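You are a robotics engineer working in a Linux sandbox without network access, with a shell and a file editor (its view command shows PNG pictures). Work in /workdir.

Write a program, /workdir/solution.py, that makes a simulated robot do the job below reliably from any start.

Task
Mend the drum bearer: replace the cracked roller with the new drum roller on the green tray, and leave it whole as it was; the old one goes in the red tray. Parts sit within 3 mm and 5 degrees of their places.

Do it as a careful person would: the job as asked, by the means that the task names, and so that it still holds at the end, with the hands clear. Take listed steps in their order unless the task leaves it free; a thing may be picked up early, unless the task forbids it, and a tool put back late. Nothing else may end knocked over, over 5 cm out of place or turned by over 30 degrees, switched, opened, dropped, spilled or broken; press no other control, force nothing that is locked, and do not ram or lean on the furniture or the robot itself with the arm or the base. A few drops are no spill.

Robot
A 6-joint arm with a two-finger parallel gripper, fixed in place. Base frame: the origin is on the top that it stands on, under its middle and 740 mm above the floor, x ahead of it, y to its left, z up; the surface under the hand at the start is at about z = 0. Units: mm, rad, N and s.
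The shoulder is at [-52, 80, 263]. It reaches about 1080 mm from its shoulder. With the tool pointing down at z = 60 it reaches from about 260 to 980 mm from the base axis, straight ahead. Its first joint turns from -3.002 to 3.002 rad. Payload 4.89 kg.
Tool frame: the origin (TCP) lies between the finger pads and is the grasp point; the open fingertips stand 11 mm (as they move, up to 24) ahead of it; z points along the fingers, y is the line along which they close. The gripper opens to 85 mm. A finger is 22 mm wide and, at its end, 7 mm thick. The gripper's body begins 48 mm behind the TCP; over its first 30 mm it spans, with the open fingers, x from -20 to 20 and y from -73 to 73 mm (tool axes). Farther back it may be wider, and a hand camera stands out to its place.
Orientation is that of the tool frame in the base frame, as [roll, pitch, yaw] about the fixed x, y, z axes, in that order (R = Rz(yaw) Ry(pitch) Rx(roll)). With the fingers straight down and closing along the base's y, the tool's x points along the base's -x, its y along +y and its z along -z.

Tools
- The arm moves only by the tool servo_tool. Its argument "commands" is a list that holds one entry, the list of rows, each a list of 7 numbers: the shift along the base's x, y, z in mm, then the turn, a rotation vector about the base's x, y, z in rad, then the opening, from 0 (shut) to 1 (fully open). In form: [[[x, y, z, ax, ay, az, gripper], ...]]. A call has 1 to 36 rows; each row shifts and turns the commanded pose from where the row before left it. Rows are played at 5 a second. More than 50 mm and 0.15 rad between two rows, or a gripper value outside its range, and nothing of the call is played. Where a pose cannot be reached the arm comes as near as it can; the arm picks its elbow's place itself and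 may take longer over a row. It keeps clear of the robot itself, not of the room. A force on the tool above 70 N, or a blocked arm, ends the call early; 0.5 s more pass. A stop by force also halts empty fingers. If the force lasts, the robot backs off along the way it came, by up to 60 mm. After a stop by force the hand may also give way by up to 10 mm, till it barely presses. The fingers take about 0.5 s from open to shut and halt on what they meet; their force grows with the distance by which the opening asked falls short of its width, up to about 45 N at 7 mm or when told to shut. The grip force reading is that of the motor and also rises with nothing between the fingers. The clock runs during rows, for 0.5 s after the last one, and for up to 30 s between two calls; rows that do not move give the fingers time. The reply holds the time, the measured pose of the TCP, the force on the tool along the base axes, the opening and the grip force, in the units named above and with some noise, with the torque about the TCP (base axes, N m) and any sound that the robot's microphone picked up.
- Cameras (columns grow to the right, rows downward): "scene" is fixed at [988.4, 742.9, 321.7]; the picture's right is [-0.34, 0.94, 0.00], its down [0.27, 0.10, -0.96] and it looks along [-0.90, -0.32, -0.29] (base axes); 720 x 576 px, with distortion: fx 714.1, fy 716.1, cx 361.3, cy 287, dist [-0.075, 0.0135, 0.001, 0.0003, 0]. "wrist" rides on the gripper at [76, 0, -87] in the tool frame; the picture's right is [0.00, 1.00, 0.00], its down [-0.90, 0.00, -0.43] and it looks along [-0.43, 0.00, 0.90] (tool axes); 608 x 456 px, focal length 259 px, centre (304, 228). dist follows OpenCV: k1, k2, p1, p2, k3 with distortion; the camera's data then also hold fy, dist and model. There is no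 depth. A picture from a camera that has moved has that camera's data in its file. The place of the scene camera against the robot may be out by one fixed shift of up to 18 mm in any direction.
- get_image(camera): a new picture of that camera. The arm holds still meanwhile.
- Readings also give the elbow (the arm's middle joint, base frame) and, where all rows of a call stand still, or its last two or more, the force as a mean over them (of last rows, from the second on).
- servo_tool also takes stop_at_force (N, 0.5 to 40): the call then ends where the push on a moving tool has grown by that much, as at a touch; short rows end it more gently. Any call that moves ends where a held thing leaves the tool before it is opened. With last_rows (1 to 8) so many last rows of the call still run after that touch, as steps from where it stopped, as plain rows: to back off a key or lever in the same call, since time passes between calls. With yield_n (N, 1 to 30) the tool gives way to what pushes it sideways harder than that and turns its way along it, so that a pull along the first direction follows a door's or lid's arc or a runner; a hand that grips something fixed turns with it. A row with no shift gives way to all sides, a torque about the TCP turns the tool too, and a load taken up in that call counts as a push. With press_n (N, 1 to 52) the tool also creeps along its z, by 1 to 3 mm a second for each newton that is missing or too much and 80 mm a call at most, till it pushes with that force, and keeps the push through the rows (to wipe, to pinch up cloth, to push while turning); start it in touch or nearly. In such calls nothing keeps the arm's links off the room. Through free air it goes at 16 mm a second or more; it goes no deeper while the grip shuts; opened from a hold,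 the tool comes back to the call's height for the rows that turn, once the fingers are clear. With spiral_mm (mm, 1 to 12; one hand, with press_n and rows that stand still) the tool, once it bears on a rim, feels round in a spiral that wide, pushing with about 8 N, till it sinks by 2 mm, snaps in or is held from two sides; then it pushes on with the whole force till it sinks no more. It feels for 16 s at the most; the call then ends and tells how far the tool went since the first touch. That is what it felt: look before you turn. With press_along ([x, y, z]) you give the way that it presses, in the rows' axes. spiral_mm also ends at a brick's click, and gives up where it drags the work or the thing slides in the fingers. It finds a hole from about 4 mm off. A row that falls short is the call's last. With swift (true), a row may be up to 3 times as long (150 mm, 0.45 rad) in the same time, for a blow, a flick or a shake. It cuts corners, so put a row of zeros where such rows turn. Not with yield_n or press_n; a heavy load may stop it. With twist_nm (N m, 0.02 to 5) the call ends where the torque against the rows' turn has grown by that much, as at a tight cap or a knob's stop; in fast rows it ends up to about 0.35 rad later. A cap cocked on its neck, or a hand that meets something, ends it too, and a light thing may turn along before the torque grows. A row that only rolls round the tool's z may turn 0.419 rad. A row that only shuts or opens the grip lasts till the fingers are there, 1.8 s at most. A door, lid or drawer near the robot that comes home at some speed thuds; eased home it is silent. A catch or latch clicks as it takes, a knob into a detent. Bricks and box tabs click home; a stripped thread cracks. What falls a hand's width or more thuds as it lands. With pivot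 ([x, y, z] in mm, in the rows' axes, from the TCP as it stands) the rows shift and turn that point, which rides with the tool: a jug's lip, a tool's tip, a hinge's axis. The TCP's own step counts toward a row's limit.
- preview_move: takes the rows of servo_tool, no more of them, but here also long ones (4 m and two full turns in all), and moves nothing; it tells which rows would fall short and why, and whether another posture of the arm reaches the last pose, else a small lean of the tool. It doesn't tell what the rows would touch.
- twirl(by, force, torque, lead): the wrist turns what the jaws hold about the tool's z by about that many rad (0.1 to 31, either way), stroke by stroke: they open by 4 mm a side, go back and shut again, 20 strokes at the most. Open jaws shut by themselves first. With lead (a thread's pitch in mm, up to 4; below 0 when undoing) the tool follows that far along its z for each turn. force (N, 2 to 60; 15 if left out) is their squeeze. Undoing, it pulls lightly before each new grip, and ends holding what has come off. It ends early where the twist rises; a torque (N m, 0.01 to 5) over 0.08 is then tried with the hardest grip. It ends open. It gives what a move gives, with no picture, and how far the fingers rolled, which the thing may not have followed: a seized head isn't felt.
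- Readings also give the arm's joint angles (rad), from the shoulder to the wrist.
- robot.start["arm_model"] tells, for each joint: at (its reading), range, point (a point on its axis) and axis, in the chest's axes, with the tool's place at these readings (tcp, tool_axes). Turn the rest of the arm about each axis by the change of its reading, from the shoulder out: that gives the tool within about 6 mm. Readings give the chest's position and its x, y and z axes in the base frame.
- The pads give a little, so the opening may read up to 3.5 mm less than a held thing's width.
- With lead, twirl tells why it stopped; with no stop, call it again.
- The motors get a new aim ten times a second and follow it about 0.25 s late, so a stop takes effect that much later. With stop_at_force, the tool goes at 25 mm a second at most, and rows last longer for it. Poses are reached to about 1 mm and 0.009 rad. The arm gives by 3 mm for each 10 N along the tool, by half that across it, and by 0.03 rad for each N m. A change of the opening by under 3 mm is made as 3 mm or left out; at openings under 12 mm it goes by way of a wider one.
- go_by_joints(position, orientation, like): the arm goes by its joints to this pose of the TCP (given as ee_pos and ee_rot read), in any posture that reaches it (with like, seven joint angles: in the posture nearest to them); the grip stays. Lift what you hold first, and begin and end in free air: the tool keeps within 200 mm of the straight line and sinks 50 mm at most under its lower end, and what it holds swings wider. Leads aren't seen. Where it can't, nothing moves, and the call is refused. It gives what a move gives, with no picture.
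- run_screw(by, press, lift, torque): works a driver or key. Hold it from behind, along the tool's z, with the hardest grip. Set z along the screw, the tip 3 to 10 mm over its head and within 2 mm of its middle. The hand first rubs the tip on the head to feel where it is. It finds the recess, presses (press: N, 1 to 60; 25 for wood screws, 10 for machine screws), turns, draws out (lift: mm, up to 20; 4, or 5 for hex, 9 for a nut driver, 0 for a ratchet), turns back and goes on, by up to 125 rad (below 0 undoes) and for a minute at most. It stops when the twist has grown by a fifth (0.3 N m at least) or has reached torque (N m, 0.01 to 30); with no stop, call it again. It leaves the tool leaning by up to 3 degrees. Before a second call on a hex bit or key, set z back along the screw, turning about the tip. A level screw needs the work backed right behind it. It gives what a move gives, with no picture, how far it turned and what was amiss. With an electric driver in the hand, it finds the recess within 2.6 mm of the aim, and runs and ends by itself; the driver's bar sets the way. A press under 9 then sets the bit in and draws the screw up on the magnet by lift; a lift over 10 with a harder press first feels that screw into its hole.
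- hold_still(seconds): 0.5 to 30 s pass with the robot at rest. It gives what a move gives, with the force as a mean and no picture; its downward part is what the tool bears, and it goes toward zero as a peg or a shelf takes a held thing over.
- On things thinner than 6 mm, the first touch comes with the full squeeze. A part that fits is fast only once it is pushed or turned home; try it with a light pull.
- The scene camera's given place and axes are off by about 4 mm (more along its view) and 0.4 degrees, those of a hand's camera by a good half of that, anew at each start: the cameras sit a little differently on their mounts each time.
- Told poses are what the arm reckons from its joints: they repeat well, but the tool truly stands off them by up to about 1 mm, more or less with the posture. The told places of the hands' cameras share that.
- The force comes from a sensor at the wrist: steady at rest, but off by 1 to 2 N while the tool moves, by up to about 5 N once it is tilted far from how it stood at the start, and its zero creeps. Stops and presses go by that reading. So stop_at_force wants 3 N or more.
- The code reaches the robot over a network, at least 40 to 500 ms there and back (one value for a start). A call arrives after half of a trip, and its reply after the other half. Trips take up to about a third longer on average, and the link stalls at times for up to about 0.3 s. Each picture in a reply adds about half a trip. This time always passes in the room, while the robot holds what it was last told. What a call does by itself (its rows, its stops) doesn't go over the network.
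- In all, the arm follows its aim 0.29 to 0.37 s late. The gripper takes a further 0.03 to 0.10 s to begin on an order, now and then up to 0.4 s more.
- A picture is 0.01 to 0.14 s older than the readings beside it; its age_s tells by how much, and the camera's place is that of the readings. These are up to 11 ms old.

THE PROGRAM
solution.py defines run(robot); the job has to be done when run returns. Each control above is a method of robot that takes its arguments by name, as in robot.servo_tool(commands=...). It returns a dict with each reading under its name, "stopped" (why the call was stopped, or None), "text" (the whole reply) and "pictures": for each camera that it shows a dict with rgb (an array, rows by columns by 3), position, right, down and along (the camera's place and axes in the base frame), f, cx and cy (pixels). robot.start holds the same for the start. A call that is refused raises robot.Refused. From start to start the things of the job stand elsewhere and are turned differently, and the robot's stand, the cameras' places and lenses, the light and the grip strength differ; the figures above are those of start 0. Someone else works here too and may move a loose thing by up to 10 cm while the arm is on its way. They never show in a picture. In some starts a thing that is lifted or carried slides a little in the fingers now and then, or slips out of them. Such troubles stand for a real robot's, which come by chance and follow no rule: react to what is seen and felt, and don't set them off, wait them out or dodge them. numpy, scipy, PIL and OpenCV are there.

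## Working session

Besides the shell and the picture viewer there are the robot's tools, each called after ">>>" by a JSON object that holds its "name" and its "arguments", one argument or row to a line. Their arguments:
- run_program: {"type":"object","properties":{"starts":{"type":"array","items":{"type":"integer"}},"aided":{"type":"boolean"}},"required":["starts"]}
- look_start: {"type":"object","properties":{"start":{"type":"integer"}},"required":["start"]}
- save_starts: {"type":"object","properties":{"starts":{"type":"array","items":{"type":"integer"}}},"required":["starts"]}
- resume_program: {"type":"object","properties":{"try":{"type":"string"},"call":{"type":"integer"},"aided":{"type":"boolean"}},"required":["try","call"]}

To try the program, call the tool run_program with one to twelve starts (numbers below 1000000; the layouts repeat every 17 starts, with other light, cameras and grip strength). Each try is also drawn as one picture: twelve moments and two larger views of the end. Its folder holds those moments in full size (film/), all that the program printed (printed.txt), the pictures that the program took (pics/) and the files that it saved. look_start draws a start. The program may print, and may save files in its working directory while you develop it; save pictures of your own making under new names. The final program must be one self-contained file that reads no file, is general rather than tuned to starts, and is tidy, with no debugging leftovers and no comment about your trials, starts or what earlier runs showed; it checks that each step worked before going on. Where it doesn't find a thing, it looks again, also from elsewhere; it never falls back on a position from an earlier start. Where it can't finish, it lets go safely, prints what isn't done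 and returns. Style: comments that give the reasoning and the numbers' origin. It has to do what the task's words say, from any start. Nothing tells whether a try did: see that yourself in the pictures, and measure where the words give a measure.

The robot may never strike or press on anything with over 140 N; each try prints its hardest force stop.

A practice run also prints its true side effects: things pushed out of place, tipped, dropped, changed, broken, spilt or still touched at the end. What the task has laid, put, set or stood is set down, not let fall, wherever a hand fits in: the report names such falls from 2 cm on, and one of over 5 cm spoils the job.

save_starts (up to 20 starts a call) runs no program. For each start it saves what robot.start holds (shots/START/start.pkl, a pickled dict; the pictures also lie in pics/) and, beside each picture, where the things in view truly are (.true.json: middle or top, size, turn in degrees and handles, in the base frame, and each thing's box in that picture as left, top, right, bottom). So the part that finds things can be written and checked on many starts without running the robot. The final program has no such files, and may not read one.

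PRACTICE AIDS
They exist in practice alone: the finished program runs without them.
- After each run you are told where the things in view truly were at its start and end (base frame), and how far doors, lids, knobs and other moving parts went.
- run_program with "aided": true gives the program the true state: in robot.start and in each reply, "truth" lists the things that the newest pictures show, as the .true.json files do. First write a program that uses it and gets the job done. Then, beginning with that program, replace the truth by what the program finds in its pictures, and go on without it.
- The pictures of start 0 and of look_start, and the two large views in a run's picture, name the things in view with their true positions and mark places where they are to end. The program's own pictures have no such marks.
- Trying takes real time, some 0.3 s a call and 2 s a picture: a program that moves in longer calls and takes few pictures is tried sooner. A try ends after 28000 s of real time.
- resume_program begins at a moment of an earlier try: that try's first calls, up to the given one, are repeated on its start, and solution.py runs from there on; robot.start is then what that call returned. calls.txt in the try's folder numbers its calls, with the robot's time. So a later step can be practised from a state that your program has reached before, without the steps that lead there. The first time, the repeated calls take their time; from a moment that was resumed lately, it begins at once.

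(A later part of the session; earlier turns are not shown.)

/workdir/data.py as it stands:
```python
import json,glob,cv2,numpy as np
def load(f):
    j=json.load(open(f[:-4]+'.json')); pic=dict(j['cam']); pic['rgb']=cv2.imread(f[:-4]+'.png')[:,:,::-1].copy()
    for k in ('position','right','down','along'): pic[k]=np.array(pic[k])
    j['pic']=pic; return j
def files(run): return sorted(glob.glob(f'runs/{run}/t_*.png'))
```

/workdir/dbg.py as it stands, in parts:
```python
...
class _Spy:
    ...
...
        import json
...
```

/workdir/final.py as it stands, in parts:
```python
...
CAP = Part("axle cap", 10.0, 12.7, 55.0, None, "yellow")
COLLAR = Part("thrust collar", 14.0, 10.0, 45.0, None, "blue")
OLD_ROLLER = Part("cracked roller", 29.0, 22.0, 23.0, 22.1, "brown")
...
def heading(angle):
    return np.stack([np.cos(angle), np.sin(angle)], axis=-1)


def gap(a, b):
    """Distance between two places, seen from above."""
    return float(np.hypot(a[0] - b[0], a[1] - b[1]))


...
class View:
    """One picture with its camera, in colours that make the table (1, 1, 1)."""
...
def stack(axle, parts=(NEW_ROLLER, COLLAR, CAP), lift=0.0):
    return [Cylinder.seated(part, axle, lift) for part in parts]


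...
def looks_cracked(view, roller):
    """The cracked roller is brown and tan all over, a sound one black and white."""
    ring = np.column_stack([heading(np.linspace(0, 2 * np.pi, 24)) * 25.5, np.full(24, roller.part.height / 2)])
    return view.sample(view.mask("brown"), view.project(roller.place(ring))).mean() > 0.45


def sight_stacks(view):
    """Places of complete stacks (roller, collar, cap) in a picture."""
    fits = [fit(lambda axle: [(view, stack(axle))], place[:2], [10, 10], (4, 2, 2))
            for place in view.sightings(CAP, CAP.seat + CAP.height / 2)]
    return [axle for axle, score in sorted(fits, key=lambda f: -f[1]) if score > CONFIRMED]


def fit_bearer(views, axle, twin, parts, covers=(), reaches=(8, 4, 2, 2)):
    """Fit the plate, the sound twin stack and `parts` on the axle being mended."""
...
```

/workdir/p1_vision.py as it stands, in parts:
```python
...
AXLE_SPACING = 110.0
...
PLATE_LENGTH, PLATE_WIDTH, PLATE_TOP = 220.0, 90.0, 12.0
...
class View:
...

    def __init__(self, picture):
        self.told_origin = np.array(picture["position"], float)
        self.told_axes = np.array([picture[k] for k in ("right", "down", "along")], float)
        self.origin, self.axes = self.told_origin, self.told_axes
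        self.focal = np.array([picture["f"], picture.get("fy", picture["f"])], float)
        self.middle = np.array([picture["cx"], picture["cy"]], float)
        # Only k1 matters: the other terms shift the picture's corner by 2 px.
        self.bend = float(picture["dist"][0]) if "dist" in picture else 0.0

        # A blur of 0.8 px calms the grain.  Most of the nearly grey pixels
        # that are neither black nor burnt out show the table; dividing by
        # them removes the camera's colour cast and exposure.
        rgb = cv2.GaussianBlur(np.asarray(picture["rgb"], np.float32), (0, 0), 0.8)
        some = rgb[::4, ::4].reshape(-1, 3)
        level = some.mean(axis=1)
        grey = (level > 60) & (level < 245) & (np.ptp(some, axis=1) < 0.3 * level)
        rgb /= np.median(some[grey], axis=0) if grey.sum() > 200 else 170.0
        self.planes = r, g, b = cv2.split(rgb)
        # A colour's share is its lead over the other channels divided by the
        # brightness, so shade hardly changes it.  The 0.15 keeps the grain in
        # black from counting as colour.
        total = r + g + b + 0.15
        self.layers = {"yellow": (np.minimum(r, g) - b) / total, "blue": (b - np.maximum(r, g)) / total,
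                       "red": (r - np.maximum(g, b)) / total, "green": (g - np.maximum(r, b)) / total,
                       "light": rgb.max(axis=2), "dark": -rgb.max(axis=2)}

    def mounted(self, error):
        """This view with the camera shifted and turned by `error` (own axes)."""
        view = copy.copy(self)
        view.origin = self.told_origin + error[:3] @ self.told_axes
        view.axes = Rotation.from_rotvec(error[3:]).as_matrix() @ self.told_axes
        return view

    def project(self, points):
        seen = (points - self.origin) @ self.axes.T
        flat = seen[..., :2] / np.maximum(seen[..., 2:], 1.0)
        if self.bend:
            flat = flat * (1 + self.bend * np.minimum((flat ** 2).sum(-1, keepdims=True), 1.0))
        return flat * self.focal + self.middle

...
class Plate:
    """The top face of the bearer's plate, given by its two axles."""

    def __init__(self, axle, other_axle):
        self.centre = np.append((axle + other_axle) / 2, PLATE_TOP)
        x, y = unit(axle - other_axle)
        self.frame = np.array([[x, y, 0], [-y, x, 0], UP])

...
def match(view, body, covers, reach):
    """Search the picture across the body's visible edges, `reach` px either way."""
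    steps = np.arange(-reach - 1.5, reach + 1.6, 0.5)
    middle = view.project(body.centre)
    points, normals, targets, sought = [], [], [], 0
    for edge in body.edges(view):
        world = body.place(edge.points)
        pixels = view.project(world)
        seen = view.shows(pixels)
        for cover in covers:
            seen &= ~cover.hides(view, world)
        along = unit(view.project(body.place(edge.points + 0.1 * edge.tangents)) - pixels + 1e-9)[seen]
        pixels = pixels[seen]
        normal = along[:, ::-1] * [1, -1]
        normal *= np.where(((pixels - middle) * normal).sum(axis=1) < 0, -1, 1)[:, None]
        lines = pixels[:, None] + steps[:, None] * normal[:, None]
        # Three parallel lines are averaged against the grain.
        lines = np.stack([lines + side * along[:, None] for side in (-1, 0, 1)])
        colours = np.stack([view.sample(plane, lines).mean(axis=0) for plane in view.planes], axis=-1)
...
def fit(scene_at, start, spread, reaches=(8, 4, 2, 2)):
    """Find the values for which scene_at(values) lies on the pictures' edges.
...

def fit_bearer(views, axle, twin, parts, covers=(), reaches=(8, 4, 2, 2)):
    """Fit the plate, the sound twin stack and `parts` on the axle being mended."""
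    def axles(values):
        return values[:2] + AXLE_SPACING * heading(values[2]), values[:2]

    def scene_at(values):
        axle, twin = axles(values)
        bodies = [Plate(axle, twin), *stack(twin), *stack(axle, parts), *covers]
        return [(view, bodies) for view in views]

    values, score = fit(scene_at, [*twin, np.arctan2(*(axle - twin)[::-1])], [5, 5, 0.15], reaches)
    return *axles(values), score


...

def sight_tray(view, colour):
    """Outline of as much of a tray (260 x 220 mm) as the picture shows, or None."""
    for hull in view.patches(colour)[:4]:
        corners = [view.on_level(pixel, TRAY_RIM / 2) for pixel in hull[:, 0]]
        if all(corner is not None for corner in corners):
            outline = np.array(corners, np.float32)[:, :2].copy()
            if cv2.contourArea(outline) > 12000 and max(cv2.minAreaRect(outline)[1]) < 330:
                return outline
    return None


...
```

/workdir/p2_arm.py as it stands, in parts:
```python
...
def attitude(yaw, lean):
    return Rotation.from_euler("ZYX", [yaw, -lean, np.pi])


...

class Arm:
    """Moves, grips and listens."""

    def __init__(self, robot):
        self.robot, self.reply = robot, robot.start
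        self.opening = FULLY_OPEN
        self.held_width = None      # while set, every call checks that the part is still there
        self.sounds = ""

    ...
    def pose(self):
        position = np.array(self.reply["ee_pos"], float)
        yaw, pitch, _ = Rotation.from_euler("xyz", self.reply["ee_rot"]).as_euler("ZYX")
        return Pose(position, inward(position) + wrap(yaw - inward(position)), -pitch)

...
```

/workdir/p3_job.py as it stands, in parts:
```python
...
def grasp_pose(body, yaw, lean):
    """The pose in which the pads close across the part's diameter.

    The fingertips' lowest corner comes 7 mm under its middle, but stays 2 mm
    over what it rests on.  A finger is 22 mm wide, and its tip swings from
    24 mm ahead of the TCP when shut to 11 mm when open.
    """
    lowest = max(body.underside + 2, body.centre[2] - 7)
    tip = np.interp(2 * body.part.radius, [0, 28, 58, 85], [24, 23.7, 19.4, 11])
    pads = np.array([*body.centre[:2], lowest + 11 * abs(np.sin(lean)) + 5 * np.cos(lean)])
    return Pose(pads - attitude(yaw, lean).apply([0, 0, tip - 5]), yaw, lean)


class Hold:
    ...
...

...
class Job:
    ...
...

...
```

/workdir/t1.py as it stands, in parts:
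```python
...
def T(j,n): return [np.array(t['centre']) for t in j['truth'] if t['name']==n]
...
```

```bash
    """How a part sits in the hand."""

    def __init__(self, body, pose):
        self.part = body.part
        self.offset, self.axis = attitude(pose.yaw, pose.lean).inv().apply([body.centre - pose.position, body.axis])
        self.upright_lean = float(np.arctan2(self.axis[0], -self.axis[2]))

    def body(self, pose):
        offset, axis = attitude(pose.yaw, pose.lean).apply([self.offset, self.axis])
        return Cylinder(self.part, pose.position + offset, axis)

    def pose(self, place, underside):
        """The pose that holds the part over a place, as upright as the hand can."""
        pose = Pose(np.zeros(3), inward(place), float(np.clip(self.upright_lean, *LEAN_RANGE)))
        body = self.body(pose)
        return pose._replace(position=np.array([*(place[:2] - body.centre[:2]), underside - body.underside]))


class Job:
    def __init__(self, robot):
        self.robot, self.arm = robot, Arm(robot)
        self.mount = np.zeros(6)            # the hand camera's mounting error
        self.axle = self.twin = None        # the axle being mended, and the other one
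        self.on_axle = [OLD_ROLLER, COLLAR, CAP]
        self.last_seen = {}                 # part: its middle
        self.trays = {}                     # colour: outline
        self.table = None                   # from bare_table
        self.hold = None
        self.to_do = ["take off the axle cap", "take off the thrust collar",
                      "lay the cracked roller in the red tray", "fit the new roller",
                      "fit the thrust collar", "snap on the axle cap"]

    # ---- looking

    def look(self):
        return View(self.robot.get_image(camera="wrist")["pictures"]["wrist"]).mounted(self.mount)

    def look_from(self, poses):
        views = []
        for pose in poses:
            self.arm.move(pose)
            views.append(self.look())
        return views

    def climb(self):
        """Get up high.  Over the bearer the way is known to be free."""
        pose = self.arm.pose
        if pose.position[2] < HIGH - 30 and self.axle is not None:
            self.arm.move(over(self.axle, max(LOOK + 15, pose.position[2]), lean=LEANS[1]))
            self.arm.move(over(self.axle, HIGH, lean=LEANS[1]))
        elif pose.position[2] < HIGH:
            self.arm.move(at_least(pose, HIGH))

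    def come_down(self):
        if self.arm.pose.position[2] > 200:
            self.arm.move(over(self.axle, HIGH, lean=LEANS[1]))
            self.arm.move(over(self.axle, LOOK + 15, lean=LEANS[1]))

    def look_from_above(self, place):
        """Two views, about 120 mm apart, from where the arm can be when high up."""
        self.climb()
        radius = np.clip(gap(place, FIRST_JOINT), 460, 700)
        views = []
        for side in (-0.12, 0.12):
            # Swing round the base in short chords instead of cutting across it.
            start, goal = azimuth(self.arm.pose.position), azimuth(place) + side
            angles = np.linspace(start, goal, 2 + int(abs(goal - start) / 0.6))[1:]
            way = [over(FIRST_JOINT + radius * heading(angle), HIGH, lean=LEANS[1]) for angle in angles]
            if self.arm.reaches(way):
                for pose in way:
                    self.arm.move(pose)
                views.append(self.look())
        return views

    def search(self, what, examine, hints, near=None):
        """Look from above until examine(views) finds something.

        First near the given place, then where hints(view) point in the scene
        camera's picture, and at last along an arc round the base.
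        """
        def lookouts():
            if near is not None:
                yield near
            yield from hints(View(self.robot.get_image(camera="scene")["pictures"]["scene"]))[:3]
            middle = self.robot.start["ee_pos"] if self.axle is None else self.axle
            for swing, radius in ((0, 460), (0.5, 460), (0.3, 700), (-0.3, 700), (-0.5, 460), (-1, 500), (1, 500)):
                yield FIRST_JOINT + radius * heading(azimuth(middle) + swing)

        for place in lookouts():
            views = self.look_from_above(place)
            found = examine(views) if views else None
            if found is not None:
                return found, views
        raise Unfinished(f"the {what} is nowhere to be seen")

    def find_bearer(self):
        (self.axle, self.twin), views = self.search(
            "bearer", lambda views: sight_bearer(views, self.on_axle), sight_stacks, self.axle)
        for part in self.on_axle:
            self.last_seen[part] = Cylinder.seated(part, self.axle).centre
        self.table = bare_table(views, Plate(self.axle, self.twin), self.axle)
        return views

    def calibrate(self, views):
        """Measure both axles and the hand camera's mounting error together.

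        The camera sits some mm off its told place, and a bore leaves 0.3 mm
        of play.  Seen with the hand turned and leaning, the stacks stay put
        only for the true mounting, which fixes all to about 0.3 mm.
        """
        self.come_down()
        for turn, lean in ((0.0, LEANS[2]), (1.3, 0.0), (-1.3, 0.0)):
            pose = over(self.axle, LOOK + 10, turn, lean)
            if self.arm.reaches([pose]):
                views = views + self.look_from([pose])

        def scene_at(values):
            bodies = stack(values[6:8]) + stack(values[8:])
            return [(view.mounted(values[:6]), bodies) for view in views]

        values, score = fit(scene_at, [0] * 6 + [*self.axle, *self.twin], [3] * 3 + [0.006] * 3 + [6] * 4,
                            (14, 8, 4, 2, 2))
        if len(views) < 3 or score < 0.75 or abs(gap(values[6:8], values[8:]) - AXLE_SPACING) > 2:
            raise Mishap("the views of the bearer don't agree")
        self.mount, self.axle, self.twin = values[:6], values[6:8], values[8:]
        return [view.mounted(self.mount) for view in views]

    def note_trays(self, views):
        """Keep the fullest outline of each tray that these views show."""
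        for colour in ("red", "green"):
            outlines = [outline for view in views if (outline := sight_tray(view, colour)) is not None]
            if outlines:
                self.trays[colour] = max(outlines, key=cv2.contourArea)

    def find_tray(self, colour, near=None):
        def outlines(views):
            return [outline for view in views if (outline := sight_tray(view, colour)) is not None]

        _, views = self.search(f"{colour} tray", lambda views: outlines(views) or None,
                               lambda view: [middle_of(outline) for outline in outlines([view])], near)
        self.note_trays(views)

    def survey(self):
        """Find the bearer and both trays before anything is taken apart."""
        for _ in range(3):
            try:
                views = self.calibrate(self.find_bearer())
                break
            except Mishap as mishap:
                print(f"Survey: {mishap}; looking again.")
                self.arm.move(raised(self.arm.pose, 10))
        else:
            raise Unfinished("the bearer could not be measured")
        self.note_trays(views)
        for colour in ("red", "green"):
            if colour not in self.trays:
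                self.find_tray(colour)
        roller = measure(NEW_ROLLER, views[:2], [], self.possible)
        self.last_seen[NEW_ROLLER] = roller.centre if roller else np.append(middle_of(self.trays["green"]), 15)

    def bearer_in_place(self, views, parts, covers=()):
        """Follow the bearer, which stands loose.  False if it has gone far."""
        axle, twin, score = fit_bearer(views, self.axle, self.twin, parts, covers)
        if score > CONFIRMED and max(gap(axle, self.axle), gap(twin, self.twin)) > 1.2:
            # Under 1.2 mm the survey's many views are the better measure.
            self.axle, self.twin = axle, twin
        return score > CONFIRMED

    def possible(self, body):
        """Could a loose part be here?  Rules out the twin stack and the leaflet."""
        on_bearer = Plate(self.axle, self.twin).distance(body.centre) < 20
        return gap(body.centre, self.twin) > 15 and -8 < body.underside < (CARRY if on_bearer else TRAY_RIM)

    def is_on_axle(self, body):
        return gap(body.centre, self.axle) < 6 and body.underside > PLATE_TOP + 5

    def look_closely(self, part):
        """Measure a part from two sides where it was last seen; None if it isn't there."""
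        self.come_down()
        self.arm.opening = FULLY_OPEN
        for _ in range(3):
            place = self.last_seen[part]
            ways = ([over(place, LOOK, turn, lean), over(place, LOOK, 0.0, lean)] for lean in LEANS for turn in (0.8, -0.8))
            poses = next(filter(self.arm.reaches, ways), None)
            if poses is None:
                raise Unfinished(f"the {part.name} lies out of reach")
            views = self.look_from(poses)
            self.note_trays(views)
            if gap(place, self.axle) < 60 and not self.bearer_in_place(views, [p for p in self.on_axle if p is not part]):
                self.find_bearer()
                self.come_down()
                continue
            places = [place, Cylinder.seated(part, self.axle).centre]
            # A part that was moved between the two pictures shows in the second alone.
            body = measure(part, views, places, self.possible)
            if body is None:
                return None
            self.last_seen[part] = body.centre
            if gap(body.centre, place) < 40:
                return body
        return None

    def locate(self, part):
        for _ in range(3):
            body = self.look_closely(part) or self.look_closely(part)
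            if body:
                return body
            print(f"The {part.name} is not where it was; searching.")
            near = self.last_seen[part]
            body, _ = self.search(
                part.name, lambda views: measure(part, views, [], self.possible) if len(views) > 1 else None,
                lambda view: sorted(view.sightings(part, part.height / 2), key=lambda p: gap(p, near)), near)
            self.last_seen[part] = body.centre
        raise Unfinished(f"the {part.name} could not be measured")

    # ---- where there is room

    def others(self, part):
        return [(other, place) for other, place in self.last_seen.items() if other is not part]

    def free_spot(self, part, leans=(0.0,)):
        """A place on the table near the axle with room for the open hand."""
        places, room = self.table
        # Half of the open hand is 50 mm wide at the fingertips, 73 mm higher up.
        good = (room > 55) & (Plate(self.axle, self.twin).distance(places) > 55)
        for other, place in self.others(part):
            good &= np.linalg.norm(places - place[:2], axis=1) > other.radius + 55
        cramped = np.maximum(0, 380 - np.linalg.norm(places - FIRST_JOINT, axis=1))
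        cost = np.linalg.norm(places - self.axle, axis=1) - np.minimum(room, 110) + cramped
        while good.any():
            spot = places[np.flatnonzero(good)[cost[good].argmin()]]
            if self.arm.reaches([over(spot, z, lean=lean) for lean in leans for z in (LOOK, 20, LOOK)]):
                return spot
            good &= np.linalg.norm(places - spot, axis=1) > 40
        raise Unfinished("there is no free place on the table")

    def finger_room(self, body, yaw):
        """The least distance from the open fingers to anything beside the part."""
        points = np.array([body.centre[:2] + side * (body.part.radius + out) * heading(yaw + np.pi / 2) + x * heading(yaw)
                           for side in (-1, 1) for out in (3, 10, 17) for x in (-12, 0, 12)])
        # The fingers are broader at the height of the twin's cap, hence 10 mm more.
        room = [gap(point, self.twin) - NEW_ROLLER.radius - 10 for point in points]
        if not self.is_on_axle(body):
            room += [gap(point, self.axle) - 15 for point in points]
            room += [gap(point, place) - other.radius for other, place in self.others(body.part) for point in points]
            room += [abs(depth_in(outline, point)) - 8 for outline in self.trays.values() for point in points]
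            if body.underside < PLATE_TOP - 4:
                room += list(Plate(self.axle, self.twin).distance(points))
        return min(room)

    # ---- picking up

    def plan_grasp(self, body, place, level):
        """A grasp that has room for the fingers and can also set the part down at `place`."""
        home = inward(body.centre)
        if body.tilt > UPRIGHT:
            # Close across the tilt, so that leaning the hand rights the part.
            slope = np.arctan2(body.axis[1], body.axis[0])
            yaws = sorted((home + wrap(slope + side - home) for side in (0, np.pi)), key=lambda yaw: abs(yaw - home))
            leans = (LEAN_RANGE[0], *LEANS) if body.part is CAP else LEANS
        else:
            yaws = [home + turn for turn in (0, 0.4, -0.4, 0.8, -0.8, 1.2, -1.2, 1.57, -1.57)]
            yaws.sort(key=lambda yaw: -min(self.finger_room(body, yaw), 4))
            leans = LEANS
        for yaw in yaws:
            for lean in leans:
                grasp = grasp_pose(body, yaw, lean)
                hold = Hold(body, grasp)
                if self.arm.reaches([at_least(grasp, LOOK), grasp, at_least(grasp, LOOK),
                                     hold.pose(place, CARRY), hold.pose(place, level)]):
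                    return grasp
        raise Unfinished(f"the {body.part.name} lies out of reach")

    def pick(self, body, grasp):
        arm, part = self.arm, body.part
        width = 2 * part.radius
        arm.opening = width + FINGER_PLAY
        arm.move(at_least(grasp, LOOK))

        # A last look with the fingertips just over the part: it may have been
        # moved, and from here the camera's errors are smallest.
        arm.move(raised(grasp, body.centre[2] - body.underside + 14), step=20)
        seen, score = fit_part([self.look()], body, [3, 3, 0.3], 0.01, (8, 4, 2, 2))
        if score < CONFIRMED or gap(seen.centre, body.centre) > 5:
            raise Mishap("it is no longer where it was")
        grasp = grasp_pose(seen, grasp.yaw, grasp.lean)
        if arm.ease_down(grasp):
            # A finger is on a rim.  Gripping higher will do if half the wall is left.
            arm.shift(1.5, 2)
            if arm.pose.position[2] - grasp.position[2] > part.height / 2:
                raise Mishap("a finger met something beside it")

        arm.set_fingers(width + 3)
        hold = Hold(seen, arm.pose)
        hold.offset[1] = 0.0        # the pads centre it
        if part is CAP and self.is_on_axle(seen):
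            self.pull_cap()
        else:
            arm.send([STILL] * 3, [width - 2, 0, 0])
        self.hold = hold
        if abs(arm.reply["grip_width"] - width) > 3:
            raise Mishap("the fingers did not close on it")
        arm.held_width, arm.opening = arm.reply["grip_width"], 0.0

        # Straight up along the axle.  A pull of 10 N would lift the bearer.
        if self.is_on_axle(seen):
            start = arm.pose.position[2]
            if arm.shift(AXLE_TOP + 3 - hold.body(arm.pose).underside, 4, touch=8):
                arm.shift(start - arm.pose.position[2], 4, touch=8)
                self.release()
                raise Mishap("it binds on the axle")
        if part in self.on_axle:
            self.on_axle.remove(part)
        arm.move(raised(arm.pose, CARRY - hold.body(arm.pose).underside), step=20)

    def pull_cap(self):
        """Draw the cap over its catch (7 to 12 N) while the grip tightens.

        A sudden hard grip alone springs the cap, and it then snaps back on
        so fast that the bearer comes up with it.  Rising in the same rows
        carries it clear of the catch as soon as it is free.
        """
        rises, openings = [0.1, 0.3, 1.5, 2, 2, 2, 0, 0], [17, 14, 11, 8, 8, 8, 8, 8]
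        self.arm.send([[0, 0, z, 0, 0, 0] for z in rises], openings)
        if self.arm.push < -5:
            self.arm.shift(-sum(rises), 2)
            self.release()
            raise Mishap("it sticks on the axle")

    def check_hold(self, view):
        """See whether the part has slid in the fingers, and allow for it."""
        pose = self.arm.pose
        believed = self.hold.body(pose)
        closing = attitude(pose.yaw, pose.lean).apply([0, 1, 0])
        seen, score = fit_held(view, believed, closing)
        if score < CONFIRMED:
            raise Mishap("it sits askew in the fingers")
        # One picture tells little about a shift along its line of sight, and
        # a small part's tilt only to 0.06 rad; so only a clear slide counts.
        shift = seen.centre - believed.centre
        across = unit(np.cross(closing, believed.centre - view.origin))
        if abs(shift @ across) < 1.2 and np.linalg.norm(seen.axis - believed.axis) < 0.09:
            seen = Cylinder(seen.part, believed.centre + (shift @ closing) * closing, believed.axis)
        self.hold = Hold(seen, pose)

    # ---- setting down

    def release(self):
        """Open, and draw the fingers straight up."""
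        arm = self.arm
        width = arm.reply["grip_width"]
        self.hold = None
        arm.set_fingers(width + FINGER_PLAY if width > 5 else FULLY_OPEN)
        arm.move(at_least(raised(arm.pose, 5), LOOK), step=20)

    def lay(self, place, level):
        """Lower the part by feel until it rests, and let go."""
        arm, hold = self.arm, self.hold
        arm.move(hold.pose(place, CARRY))
        # 2 mm rows are slow enough to stop within about 10 N.
        arm.move(hold.pose(place, level + TRAY_RIM + 4), step=20)
        if not arm.shift(-TRAY_RIM - 4 - 8, 2, touch=4):
            raise Mishap("it found nothing to rest on")
        self.last_seen[hold.part] = np.append(place, level + hold.part.height / 2)
        self.release()

    def lay_in_red_tray(self):
        """The tray is light and may have been shifted: look at it from straight above."""
        for _ in range(4):
            place = middle_of(self.trays["red"])
            self.arm.move(self.hold.pose(place, CARRY))
            view = self.look()
            outline = sight_tray(view, "red")
            if outline is None:
                self.find_tray("red", place)
                self.come_down()
                continue
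            self.trays["red"] = outline
            if depth_in(outline, place) > 70:
                self.check_hold(view)
                return self.lay(place, TRAY_FLOOR)
        raise Mishap("the red tray keeps moving")

    def line_up(self):
        """Bring the held part over the axle, checking both in a picture."""
        arm = self.arm
        for _ in range(4):
            arm.move(self.hold.pose(self.axle, CARRY))
            view = self.look()
            self.check_hold(view)
            axle = self.axle
            if not self.bearer_in_place([view], self.on_axle, [self.hold.body(arm.pose)]):
                self.find_bearer()
                self.come_down()
            elif gap(axle, self.axle) < 3:
                return
        raise Mishap("the bearer keeps moving")

    def slide_on(self):
        """Thread the held part down the axle to its seat."""
        arm, part = self.arm, self.hold.part

        def left():
            return self.hold.body(arm.pose).underside - part.seat

        self.line_up()
        if not arm.ease_down(self.hold.pose(self.axle, AXLE_TOP + 3)):
            arm.shift(-left() - 3, 2, touch=6)
        # Over 0.7 mm off, the bore catches on the axle's tip or on the step
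        # under it.  The cap's catch stops it 1.4 mm short in any case.
        for _ in range(3):
            if left() < 3.5:
                break
            arm.send([STILL] * 2, press_n=8, press_along=[0, 0, -1], spiral_mm=3)
        if left() > 3.5:
            raise Mishap("it does not go down the axle")
        if part is CAP:
            self.snap_cap()
        self.last_seen[part] = Cylinder.seated(part, self.axle).centre
        self.release()

    def snap_cap(self):
        """Push till the catch takes (about 25 N); the arm gives 3 mm for each 10 N."""
        arm = self.arm
        arm.sounds = arm.sounds[arm.sounds.rfind("pop") + 1:]
        while "snap" not in arm.sounds and arm.push < 45:
            start = arm.push
            arm.send([[0, 0, -1, 0, 0, 0]] * 4 + [STILL] * 2)
            if arm.push < start + 2:
                break       # it slides in the fingers
        arm.shift(0.3 * max(arm.push, 0), 2)

    # ---- the steps

    def recover(self):
        """After a mishap, leave the hand empty and clear of the things."""
        arm = self.arm
        arm.held_width = None
        if self.hold:
            self.last_seen[self.hold.part] = np.append(self.hold.body(arm.pose).centre[:2], self.hold.part.height / 2)
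        if self.hold and arm.grips_something:
            arm.move(raised(arm.pose, max(0, CARRY - self.hold.body(arm.pose).underside)), step=10)
            self.lay(self.free_spot(self.hold.part, [arm.pose.lean]), 0.0)
        else:
            self.release()
            arm.send([STILL] * 8)       # whatever fell comes to rest

    def bring(self, part, goal, put, is_there):
        """Get a part to its place.  goal() tells where that is, put() takes it there."""
        laid = False
        for _ in range(8):
            try:
                body = self.locate(part)
                if laid and is_there(body):
                    print(f"Done: {self.to_do.pop(0)}.")
                    return
                laid = False
                if body.tilt > UPRIGHT:
                    spot = self.free_spot(part, [LEAN_RANGE[1]])
                    self.pick(body, self.plan_grasp(body, spot, 0.0))
                    self.lay(spot, 0.0)
                else:
                    place, level = goal()
                    self.pick(body, self.plan_grasp(body, place, level))
                    put(place)
                    laid = True
            except Mishap as mishap:
                print(f"The {part.name}: {mishap}; trying again.")
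                self.recover()
        raise Unfinished(f"the {part.name} could not be brought to its place")

    def park(self, part):
        self.bring(part, lambda: (self.free_spot(part), 0.0), lambda place: self.lay(place, 0.0),
                   lambda body: Plate(self.axle, self.twin).distance(body.centre) > part.radius)

    def scrap_old_roller(self):
        self.bring(OLD_ROLLER, lambda: (middle_of(self.trays["red"]), TRAY_FLOOR), lambda _: self.lay_in_red_tray(),
                   lambda body: depth_in(self.trays["red"], body.centre) > body.part.radius and body.tilt < UPRIGHT)

    def mount_part(self, part):
        self.bring(part, lambda: (self.axle, part.seat), lambda _: self.slide_on(),
                   lambda body: gap(body.centre, self.axle) < 2.5 and abs(body.underside - part.seat) < 3)
        self.on_axle.append(part)

    def do(self):
        self.survey()
        self.park(CAP)
        self.park(COLLAR)
        self.scrap_old_roller()
        for part in (NEW_ROLLER, COLLAR, CAP):
            self.mount_part(part)
        self.arm.move(over(self.axle, 200, lean=LEANS[1]))


def run(robot):
    job = Job(robot)
    try:
        job.do()
    except (Unfinished, Mishap, robot.Refused) as reason:
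        print(f"Stopped: {reason}.  Not done: {'; '.join(job.to_do)}.")
        try:
            job.recover()
        except (Unfinished, Mishap, robot.Refused) as reason:
            print(f"The hand could not be cleared: {reason}.")
E
cat > dbg.py <<'E'


# ======================= development logging (not in the final file)
import pickle as _pk, time as _tm
_LOG=open('log.txt','w'); np.set_printoptions(precision=2,suppress=True,linewidth=200)
def _L(*a): print(*a,file=_LOG,flush=True)
_KN=['time_s','ee_pos','ee_rot','wrist_force','mean force','wrist_torque','grip_width','gripper_force','joint angles','elbow',"joints allow a turn about the tool's z of",'chest position','chest axes','truth','pictures']
class _Spy:
    def __init__(s,r): s.r=r; s.start=r.start; s.Refused=r.Refused; s.n=0; s.last=r.start; s.truth=None
    def servo_tool(s,**k):
        import sys
        l=s.last=s.r.servo_tool(**k); s.n+=1; f=sys._getframe(1); names=[]
        while f and len(names)<5:
            if f.f_code.co_name not in('send','play','<genexpr>','w','<lambda>'): names.append(f.f_code.co_name)
            f=f.f_back
        ex=[x[:150] if 'as was asked' not in x else x[:18] for x in l['text'].split('\n') if x.split(':')[0] not in _KN]
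        _L(s.n,'<'.join(names[:3]),l['time_s'],l['ee_pos'],l['ee_rot'],'F',l.get('mean force',l['wrist_force']),'w',l['grip_width'],*ex)
        return l
    def get_image(s,camera):
        r=s.r.get_image(camera=camera); s.n+=1; p=r['pictures'][camera]
        import json
        t=r.get('truth'); t=t['things'] if isinstance(t,dict) else t; s.truth=t or s.truth
        json.dump(dict(truth=t,pos=s.last['ee_pos'],rot=s.last['ee_rot'],w=s.last['grip_width'],cam={k:np.asarray(v).tolist() for k,v in p.items() if k!='rgb'}),open('t_%03d.json'%s.n,'w'))
        cv2.imwrite('t_%03d.png'%s.n,p['rgb'][:,:,::-1]); _L(s.n,'picture',camera); return r
    def preview_move(s,**k):
        r=s.r.preview_move(**k); s.n+=1
        if 'would fall' in r['text']: _L(s.n,'preview',r['text'][:140].replace('\n',' '))
        return r
def _b(b): return None if b is None else '%s %s tilt %.1f under %.1f'%(b.part.name,b.centre,np.degrees(b.tilt),b.underside)
def _spy(name,show):
    f=globals()[name]
    def w(*a,**k):
        t=_tm.time(); r=f(*a,**k); s=show(r,*a)
        if s: _L('   ',name,s,'%.1fs'%(_tm.time()-t))
        return r
    globals()[name]=w
_spy('measure',lambda r,*a:str(_b(r)))
_spy('fit_part',lambda r,v,g,*a:'%s d %s s %.2f'%(_b(r[0]),r[0].centre-g.centre,r[1]) if len(v)==1 or r[1]>.45 else '')
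_spy('fit_held',lambda r,v,g,c:'d %s y %.2f tilt %.1f s %.2f'%(r[0].centre-g.centre,(r[0].centre-g.centre)@c,np.degrees(np.cross(g.axis,r[0].axis)@c),r[1]))
_spy('fit_bearer',lambda r,v,a,t,*x:'daxle %s dtwin %s s %.2f'%(r[0]-a,r[1]-t,r[2]) if gap(a,t)>50 else '')
_spy('sight_bearer',lambda r,*a:str(r))
_spy('grasp_pose',lambda r,b,y,l:'turn %.2f lean %.2f'%(y-inward(b.centre),l))
_run=run
def run(robot):
    global _R
    _R=_Spy(robot); _run(_R); print('calls',_R.n,'time',_R.last['time_s'])
_cal=Job.calibrate
def _c(s,v):
    r=_cal(s,v); _L('    mount',s.mount,s.axle,s.twin); _pk.dump((s.mount,s.axle,s.twin),open('cal.pkl','wb')); return r
Job.calibrate=_c
E
cat > build.sh <<'E'
#!/bin/bash
# build.sh [extra files...]  -> solution.py ; final.py is always the clean one
cd /workdir; cat p1_vision.py p2_arm.py p3_job.py > final.py; cat final.py "$@" > solution.py; python -m py_compile solution.py && wc -l final.py
E
chmod +x build.sh; ./build.sh dbg.py
cat > t6.py <<'E'
import data, numpy as np, cv2, time
from final import *
ims=[]
for s in (2,3,4,5,6,7,8,9,10,11,12,14):
    j=data.load(f'runs/013_start{s}/t_003.png'); v=View(j['pic']); t=time.time()
    r=sight_bearer([v],[OLD_ROLLER,COLLAR,CAP]); t1=time.time()-t
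    P,room=bare_table([v],Plate(*r),r[0])
    tr=[sight_tray(v,c) for c in('red','green')]
    m=measure(NEW_ROLLER,[v],[],lambda b:gap(b.centre,r[1])>15 and -20<b.underside<30)
    print(s,r,'%.1f'%t1,[None if x is None else (int(cv2.contourArea(x)),middle_of(x).round()) for x in tr],m and m.centre.round())
    im=j['pic']['rgb'][:,:,::-1].copy()
    for p,q in zip(P[::3],room[::3]):
        if q>0: cv2.circle(im,tuple(v.project(np.append(p,0)).round().astype(int).tolist()),0,(0,0,255) if q>55 else (255,0,0),-1)
    ims.append(cv2.resize(im,(456,342),interpolation=cv2.INTER_AREA))
cv2.imwrite('v/m.png',np.vstack([np.hstack(ims[i:i+4]) for i in (0,4,8)]))
E
python t6.py
```

```text
1135 final.py
2 (array([ 522.80175268, -312.22234053]), array([ 446.55797117, -391.51222502])) 1.0 [(62986, array([ 786., -222.])), (28661, array([ 280., -242.]))] [ 261. -242.   16.]
3 (array([127.12915116, 461.86279799]), array([ 25.7528304 , 419.16804901])) 1.0 [(54071, array([273., 665.])), (34402, array([-135.,  270.]))] [-113.  241.   13.]
4 (array([218.57096328, 512.65551131]), array([159.94077716, 419.58295211])) 1.0 [(56227, array([342., 729.])), (33032, array([-79., 366.]))] [-64. 334.  11.]
5 (array([103.171853  , 490.95114721]), array([ 36.42189894, 403.51863819])) 1.0 [(59180, array([296., 662.])), (35359, array([-145.,  282.]))] [-115.  249.   16.]
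6 (array([405.66028986, -29.04055336]), array([384.21892232,  78.84951921])) 1.0 [(41359, array([ 630., -176.])), (39463, array([209., 200.]))] [190. 169.  15.]
7 (array([196.18531359, 502.99904828]), array([185.12268048, 393.55674317])) 1.1 [(60147, array([344., 715.])), (42482, array([-72., 361.]))] [-42. 345.  17.]
8 (array([102.84332914, 498.45866709]), array([ 99.62931456, 388.50563116])) 1.0 [(60770, array([279., 657.])), (34305, array([-141.,  290.]))] [-116.  258.   11.]
9 (array([185.45450976, 369.31637645]), array([ 79.50271562, 398.88354267])) 1.0 [(39891, array([260., 615.])), (46578, array([-119.,  268.]))] [-91. 268.  12.]
10 (array([253.44121609, 475.63292751]), array([150.82092218, 436.02137266])) 1.0 [(48750, array([281., 766.])), (33727, array([-42., 357.]))] [-26. 331.  17.]
11 (array([145.99130078, 475.3067267 ]), array([ 72.34244847, 393.60087285])) 1.0 [(53792, array([278., 677.])), (33332, array([-116.,  298.]))] [-96. 270.  15.]Traceback (most recent call last):
  File "/workdir/t6.py", line 7, in <module>
    P,room=bare_table([v],Plate(*r),r[0])
                          ~~~~~^^^^
TypeError: final.Plate() argument after * must be an iterable, not NoneType
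```

View /workdir/v/m.png

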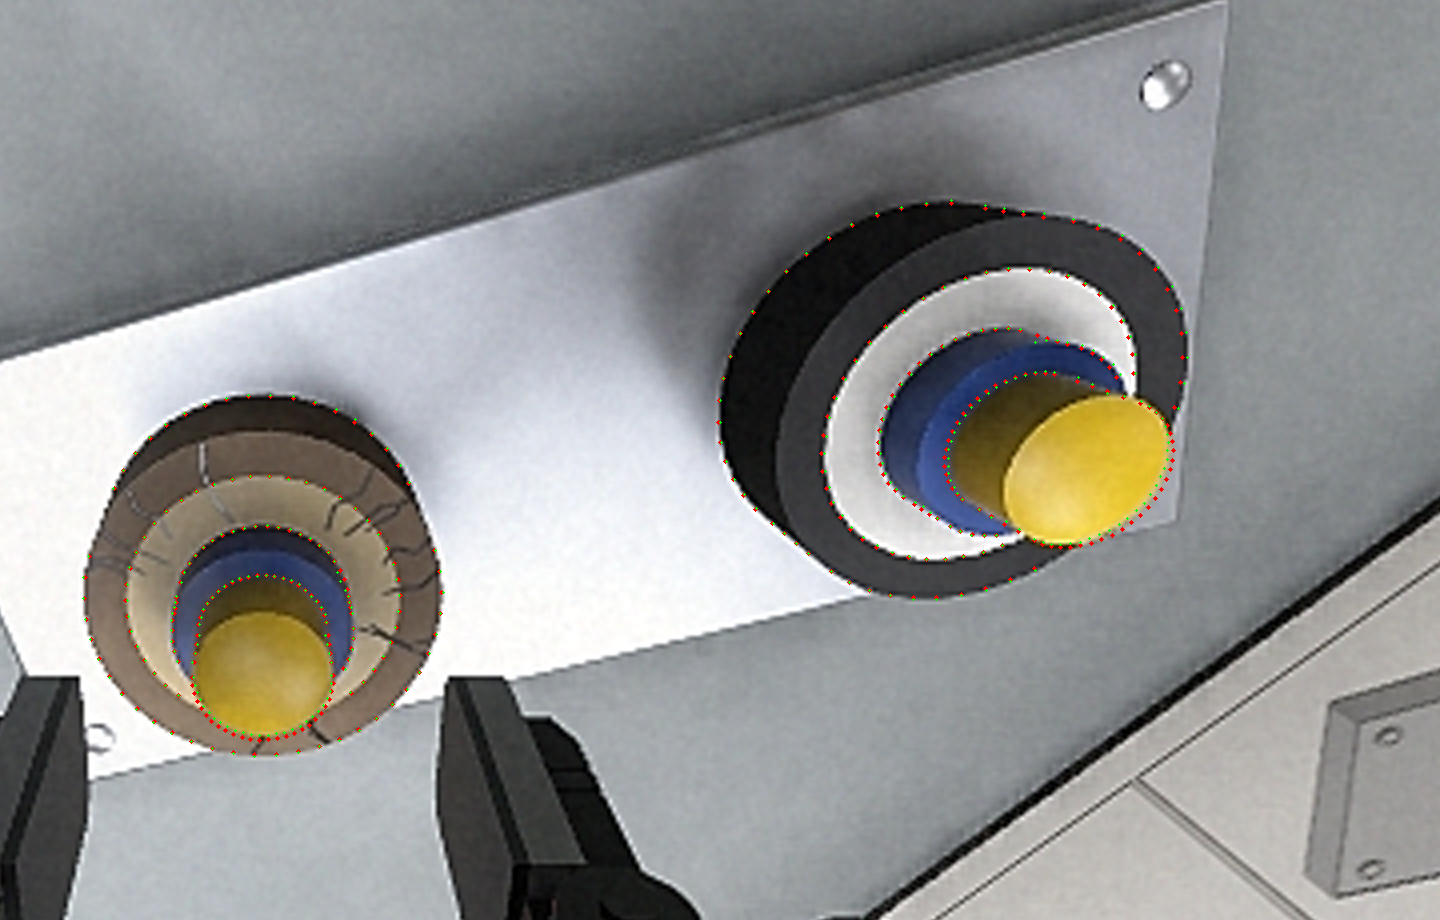

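```bash
cd /workdir; python t1.py | cut -c1-90; cat > t7.py <<'E'
import data, numpy as np, cv2, time
from final import *
from t1 import T
for s in (2,3,4,5,6,7,8,9,10,11,12,14):
    j=data.load(f'runs/013_start{s}/t_003.png'); v=View(j['pic']); c=T(j,'cracked roller')[0]
    for twin in sight_stacks(v):
        if looks_cracked(v,stack(twin)[0]): continue
        for parts in ([OLD_ROLLER,COLLAR,CAP],[]):
            F=[fit_bearer([v], twin + heading(a), twin, parts, reaches=(10, 5, 2)) for a in np.arange(0,6.28,.25)]
            print(s,len(parts),'good %.2f n=%d bad %.2f'%(max(f[2] for f in F if gap(f[0],c)<10),sum(gap(f[0],c)<8 for f in F),max(f[2] for f in F if gap(f[0],c)>10)),end=' | ')
    print()
E
python t7.py
```

```text
0 scene 0.09 O 14 s0.90 b0.00 | C 12 s0.81 b0.96 | O490 s0.20 b0.00
0 wrist 0.05 C  4 s1.00 b0.95
1 scene 0.09 O 14 s0.93 b0.00 | C 13 s0.91 b1.00 | O270 s0.17 b0.00
1 wrist 0.07 O  2 s0.94 b0.04 | C  1 s0.88 b1.00 | C250 s0.23 b0.12
2 scene 0.09 O 16 s0.96 b0.00 | C 15 s0.93 b0.94 | C408 s0.22 b0.00
2 wrist 0.06 C  5 s0.95 b1.00 | O  5 s0.93 b0.00
3 scene 0.09 O 17 s0.92 b0.00 | C 15 s0.91 b0.99 | O267 s0.26 b0.00
3 wrist 0.04 C  3 s0.92 b1.00
4 scene 0.09 C 33 s0.92 b1.00 | O 36 s0.90 b0.03 | O329 s0.34 b0.00
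4 wrist 0.06 C  2 s0.98 b1.00 | O  4 s0.95 b0.10
5 scene 0.09 C  5 s0.93 b1.00 | O  6 s0.92 b0.00 | O273 s0.35 b0.00
5 wrist 0.03 
6 scene 0.09 O 17 s0.93 b0.00 | C 16 s0.88 b1.00 | O239 s0.16 b0.00
6 wrist 0.06 O  5 s0.98 b0.00 | C  4 s0.94 b1.00
7 scene 0.08 C 13 s0.96 b1.00 | O 14 s0.96 b0.00 | C409 s0.26 b0.00
7 wrist 0.07 O  3 s0.90 b0.00 | C  4 s0.90 b0.96 | C342 s0.24 b0.00
8 scene 0.09 O 10 s0.95 b0.00 | C 11 s0.91 b1.00 | C282 s0.30 b0.01
8 wrist 0.06 O  2 s0.95 b0.00 | C  2 s0.90 b1.00
9 scene 0.09 O  9 s0.94 b0.03 | C  8 s0.93 b1.00 | O290 s0.28 b0.02
9 wrist 0.06 O  2 s0.99 b0.00 | C  3 s0.91 b0.99
10 scene 0.09 O  8 s0.96 b0.03 | C  8 s0.93 b1.00 | O357 s0.19 b0.00
10 wrist 0.06 C  4 s0.96 b1.00 | O  4 s0.94 b0.03
11 scene 0.09 C  8 s0.94 b1.00 | O  7 s0.83 b0.00 | O309 s0.29 b0.02
11 wrist 0.06 O  1 s0.99 b0.02 | C  3 s0.94 b1.00
12 scene 0.09 C 15 s0.93 b0.99 | O 16 s0.93 b0.00 | C363 s0.25 b0.00
12 wrist 0.06 O  2 s0.89 b0.05 | C  1 s0.83 b0.88
13 scene 0.09 C  3 s0.93 b1.00 | O  2 s0.93 b0.05 | O292 s0.30 b0.01
13 wrist 0.07 C  2 s0.94 b0.96 | O  3 s0.90 b0.00 | O291 s0.18 b0.00
14 scene 0.09 O  7 s0.94 b0.00 | C  6 s0.88 b0.94 | O262 s0.19 b0.00
14 wrist 0.06 C  3 s0.90 b1.00 | O261 s0.17 b0.00
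15 scene 0.09 C  8 s0.96 b1.00 | O  9 s0.95 b0.02 | O394 s0.32 b0.00
15 wrist 0.06 C  8 s0.97 b0.97 | O344 s0.12 b0.00
16 scene 0.09 O 13 s0.95 b0.35 | C 12 s0.95 b1.00 | O450 s0.24 b0.01
16 wrist 0.04 O411 s0.10 b0.00
2 C  4 s0.90 b0.97 | O  5 s0.84 b0.00
3 C  3 s0.88 b0.85 | O  4 s0.86 b0.00 | O261 s0.16 b0.00
4 O  2 s0.90 b0.00 | C  2 s0.87 b0.89 | O373 s0.16 b0.07
5 O  1 s0.90 b0.00 | C  1 s0.89 b0.92 | C278 s0.23 b0.06
6 O  6 s0.86 b0.02 | C  5 s0.86 b0.99 | O219 s0.21 b0.09
7 C  3 s0.89 b0.92 | O  4 s0.86 b0.00 | C399 s0.17 b0.06
8 O  4 s0.87 b0.00 | C  3 s0.86 b0.93 | C271 s0.22 b0.08
9 C  4 s0.87 b0.93 | O  5 s0.84 b0.05 | O316 s0.20 b0.07
10 C  3 s0.89 b0.94 | O  4 s0.87 b0.00
11 O  2 s0.92 b0.00 | C  1 s0.88 b0.96 | O337 s0.17 b0.03
12 C  1 s0.85 b0.84 | O  1 s0.78 b0.00 | C345 s0.21 b0.06
14 C  5 s0.90 b0.99 | O  8 s0.87 b0.00 | O206 s0.22 b0.10
2 3 good 0.89 n=1 bad 0.44 | 2 0 good 0.88 n=2 bad 0.71 | 
3 3 good 0.89 n=1 bad 0.45 | 3 0 good 0.90 n=2 bad 0.74 | 
4 3 good 0.86 n=1 bad 0.47 | 4 0 good 0.87 n=2 bad 0.76 | 
5 3 good 0.90 n=1 bad 0.44 | 5 0 good 0.92 n=2 bad 0.76 | 
6 3 good 0.85 n=1 bad 0.46 | 6 0 good 0.88 n=1 bad 0.71 | 
7 3 good 0.86 n=1 bad 0.44 | 7 0 good 0.87 n=2 bad 0.73 | 
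8 3 good 0.86 n=1 bad 0.45 | 8 0 good 0.87 n=2 bad 0.75 | 
9 3 good 0.85 n=1 bad 0.45 | 9 0 good 0.86 n=3 bad 0.71 | 
10 3 good 0.88 n=2 bad 0.42 | 10 0 good 0.89 n=2 bad 0.75 | 
11 3 good 0.92 n=1 bad 0.48 | 11 0 good 0.93 n=2 bad 0.80 | 
12 3 good 0.63 n=1 bad 0.41 | 12 0 good 0.67 n=2 bad 0.66 | 
14 3 good 0.84 n=1 bad 0.45 | 14 0 good 0.88 n=2 bad 0.74 | 
```

```bash
cd /workdir; python - <<'E'
s=open('p1_vision.py').read()
s=s.replace('''    def __init__(self, picture):
        self.told_origin''','''    def __init__(self, picture, covers=()):
        self.covers = list(covers)          # what stands between the camera and the scene
        self.told_origin''')
s=s.replace('''    def project(self, points):''','''    def behind(self, body):
        """This view with one more thing known to be in the way."""
        view = copy.copy(self)
        view.covers = self.covers + [body]
        return view

    def project(self, points):''')
s=s.replace("        for cover in covers:\n","        for cover in covers + view.covers:\n")
s=s.replace('''    def __init__(self, axle, other_axle):
        self.centre = np.append((axle + other_axle) / 2, PLATE_TOP)''','''    def __init__(self, axle, other_axle, lift=0.0):
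        self.centre = np.append((axle + other_axle) / 2, PLATE_TOP + lift)''')
a=s.index('def fit_bearer'); b=s.index('def sight_tray')
s=s[:a]+'''def fit_bearer(views, axle, twin, parts, height_spread=0.3):
    """Fit the plate, the sound twin stack and `parts` on the axle being mended."""
    def axles(values):
        return values[:2] + AXLE_SPACING * heading(values[2]), values[:2]

    def scene_at(values):
        (axle, twin), lift = axles(values), values[3]
        bodies = [Plate(axle, twin, lift), *stack(twin, lift=lift), *stack(axle, parts, lift)]
        return [(view, bodies) for view in views]

    values, score = fit(scene_at, [*twin, np.arctan2(*(axle - twin)[::-1]), 0], [5, 5, 0.15, height_spread])
    return *axles(values), score


def sight_bearer(views, parts):
    """The axle being mended and its twin, or None.

    Finds the sound stack, then tries the plate all round it.  The height is
    left free, as the camera may be up to 10 mm off along its view.
    """
    for view in views:
        for twin in sight_stacks(view):
            if not looks_cracked(view, stack(twin)[0]):
                fits = [fit_bearer([view], twin + heading(angle), twin, parts, 6) for angle in np.arange(0, 2 * np.pi, 0.15)]
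                axle, twin, score = max(fits, key=lambda f: f[2])
                if score > 0.65 and (OLD_ROLLER not in parts or looks_cracked(view, stack(axle)[0])):
                    return axle, twin
    return None


'''+s[b:]
open('p1_vision.py','w').write(s)
s=open('p2_arm.py').read()
s=s.replace('''class Arm:''','''def fingertip(width):
    """How far the fingertips stand ahead of the TCP; they swing back as they open."""
    return float(np.interp(width, [0, 28, 58, 85], [24, 23.7, 19.4, 11]))


class Fingers:
    """The fingers as something that hides things from the hand's camera."""

    def __init__(self, pose, width):
        self.position, self.to_tool, self.width = pose.position, attitude(pose.yaw, pose.lean).inv(), width

    def hides(self, view, points):
        start = (points - self.position) @ self.to_tool.as_matrix().T
        way = self.to_tool.apply(view.origin - self.position) - start
        hidden = np.zeros(len(points), bool)
        for x in (-11, 11):
            # Where the line of sight passes the fingers' two narrow sides.
            # From their tips backward the links spread out by about 0.7 to 1.
            share = (x - start[:, 0]) / np.where(abs(way[:, 0]) > 1e-6, way[:, 0], 1e-6)
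            _, y, z = (start + share[:, None] * way).T
            back, out = fingertip(self.width) + 1 - z, abs(y) - self.width / 2
            hidden |= (share > 0) & (share < 1) & (back > 0) & ((out > 0) | (z < -48)) & (out < 12 + 0.7 * back)
        return hidden


class Arm:''')
open('p2_arm.py','w').write(s)
s=open('p3_job.py').read()
s=s.replace('''    over what it rests on.  A finger is 22 mm wide, and its tip swings from
    24 mm ahead of the TCP when shut to 11 mm when open.
''','''    over what it rests on; a finger is 22 mm wide.  A point 5 mm from the tip
    is put on the part's middle line.
''').replace('''    tip = np.interp(2 * body.part.radius, [0, 28, 58, 85], [24, 23.7, 19.4, 11])
''','').replace("[0, 0, tip - 5]","[0, 0, fingertip(2 * body.part.radius) - 5]")
s=s.replace('''        return View(self.robot.get_image(camera="wrist")["pictures"]["wrist"]).mounted(self.mount)''','''        fingers = Fingers(self.arm.pose, self.arm.reply["grip_width"])
        return View(self.robot.get_image(camera="wrist")["pictures"]["wrist"], [fingers]).mounted(self.mount)''')
s=s.replace("def bearer_in_place(self, views, parts, covers=()):","def bearer_in_place(self, views, parts):").replace("self.twin, parts, covers)","self.twin, parts)").replace("[view], self.on_axle, [self.hold.body(arm.pose)])","[view.behind(self.hold.body(arm.pose))], self.on_axle)")
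open('p3_job.py','w').write(s)
E
./build.sh dbg.py; python t6.py | cut -c1-200 | tail -4
```

```text
1170 final.py
10 (array([253.53682327, 475.5575059 ]), array([150.9122401 , 435.95706489])) 1.8 [(48750, array([281., 766.])), (33727, array([-42., 357.]))] [-26. 331.  17.]
11 (array([145.74229927, 475.29814283]), array([ 72.08875016, 393.59652287])) 1.9 [(53792, array([278., 677.])), (33332, array([-116.,  298.]))] [-96. 270.  15.]
12 (array([217.50873477, 517.891297  ]), array([176.22462465, 415.93237267])) 1.8 [(49414, array([346., 734.])), (35655, array([-43., 370.]))] [-27. 345.   7.]
14 (array([ 308.00665281, -318.95955604]), array([ 333.81186499, -212.02924685])) 1.8 [(61386, array([ 256., -577.])), (29835, array([315., -17.]))] [265.  -4.  21.]
```

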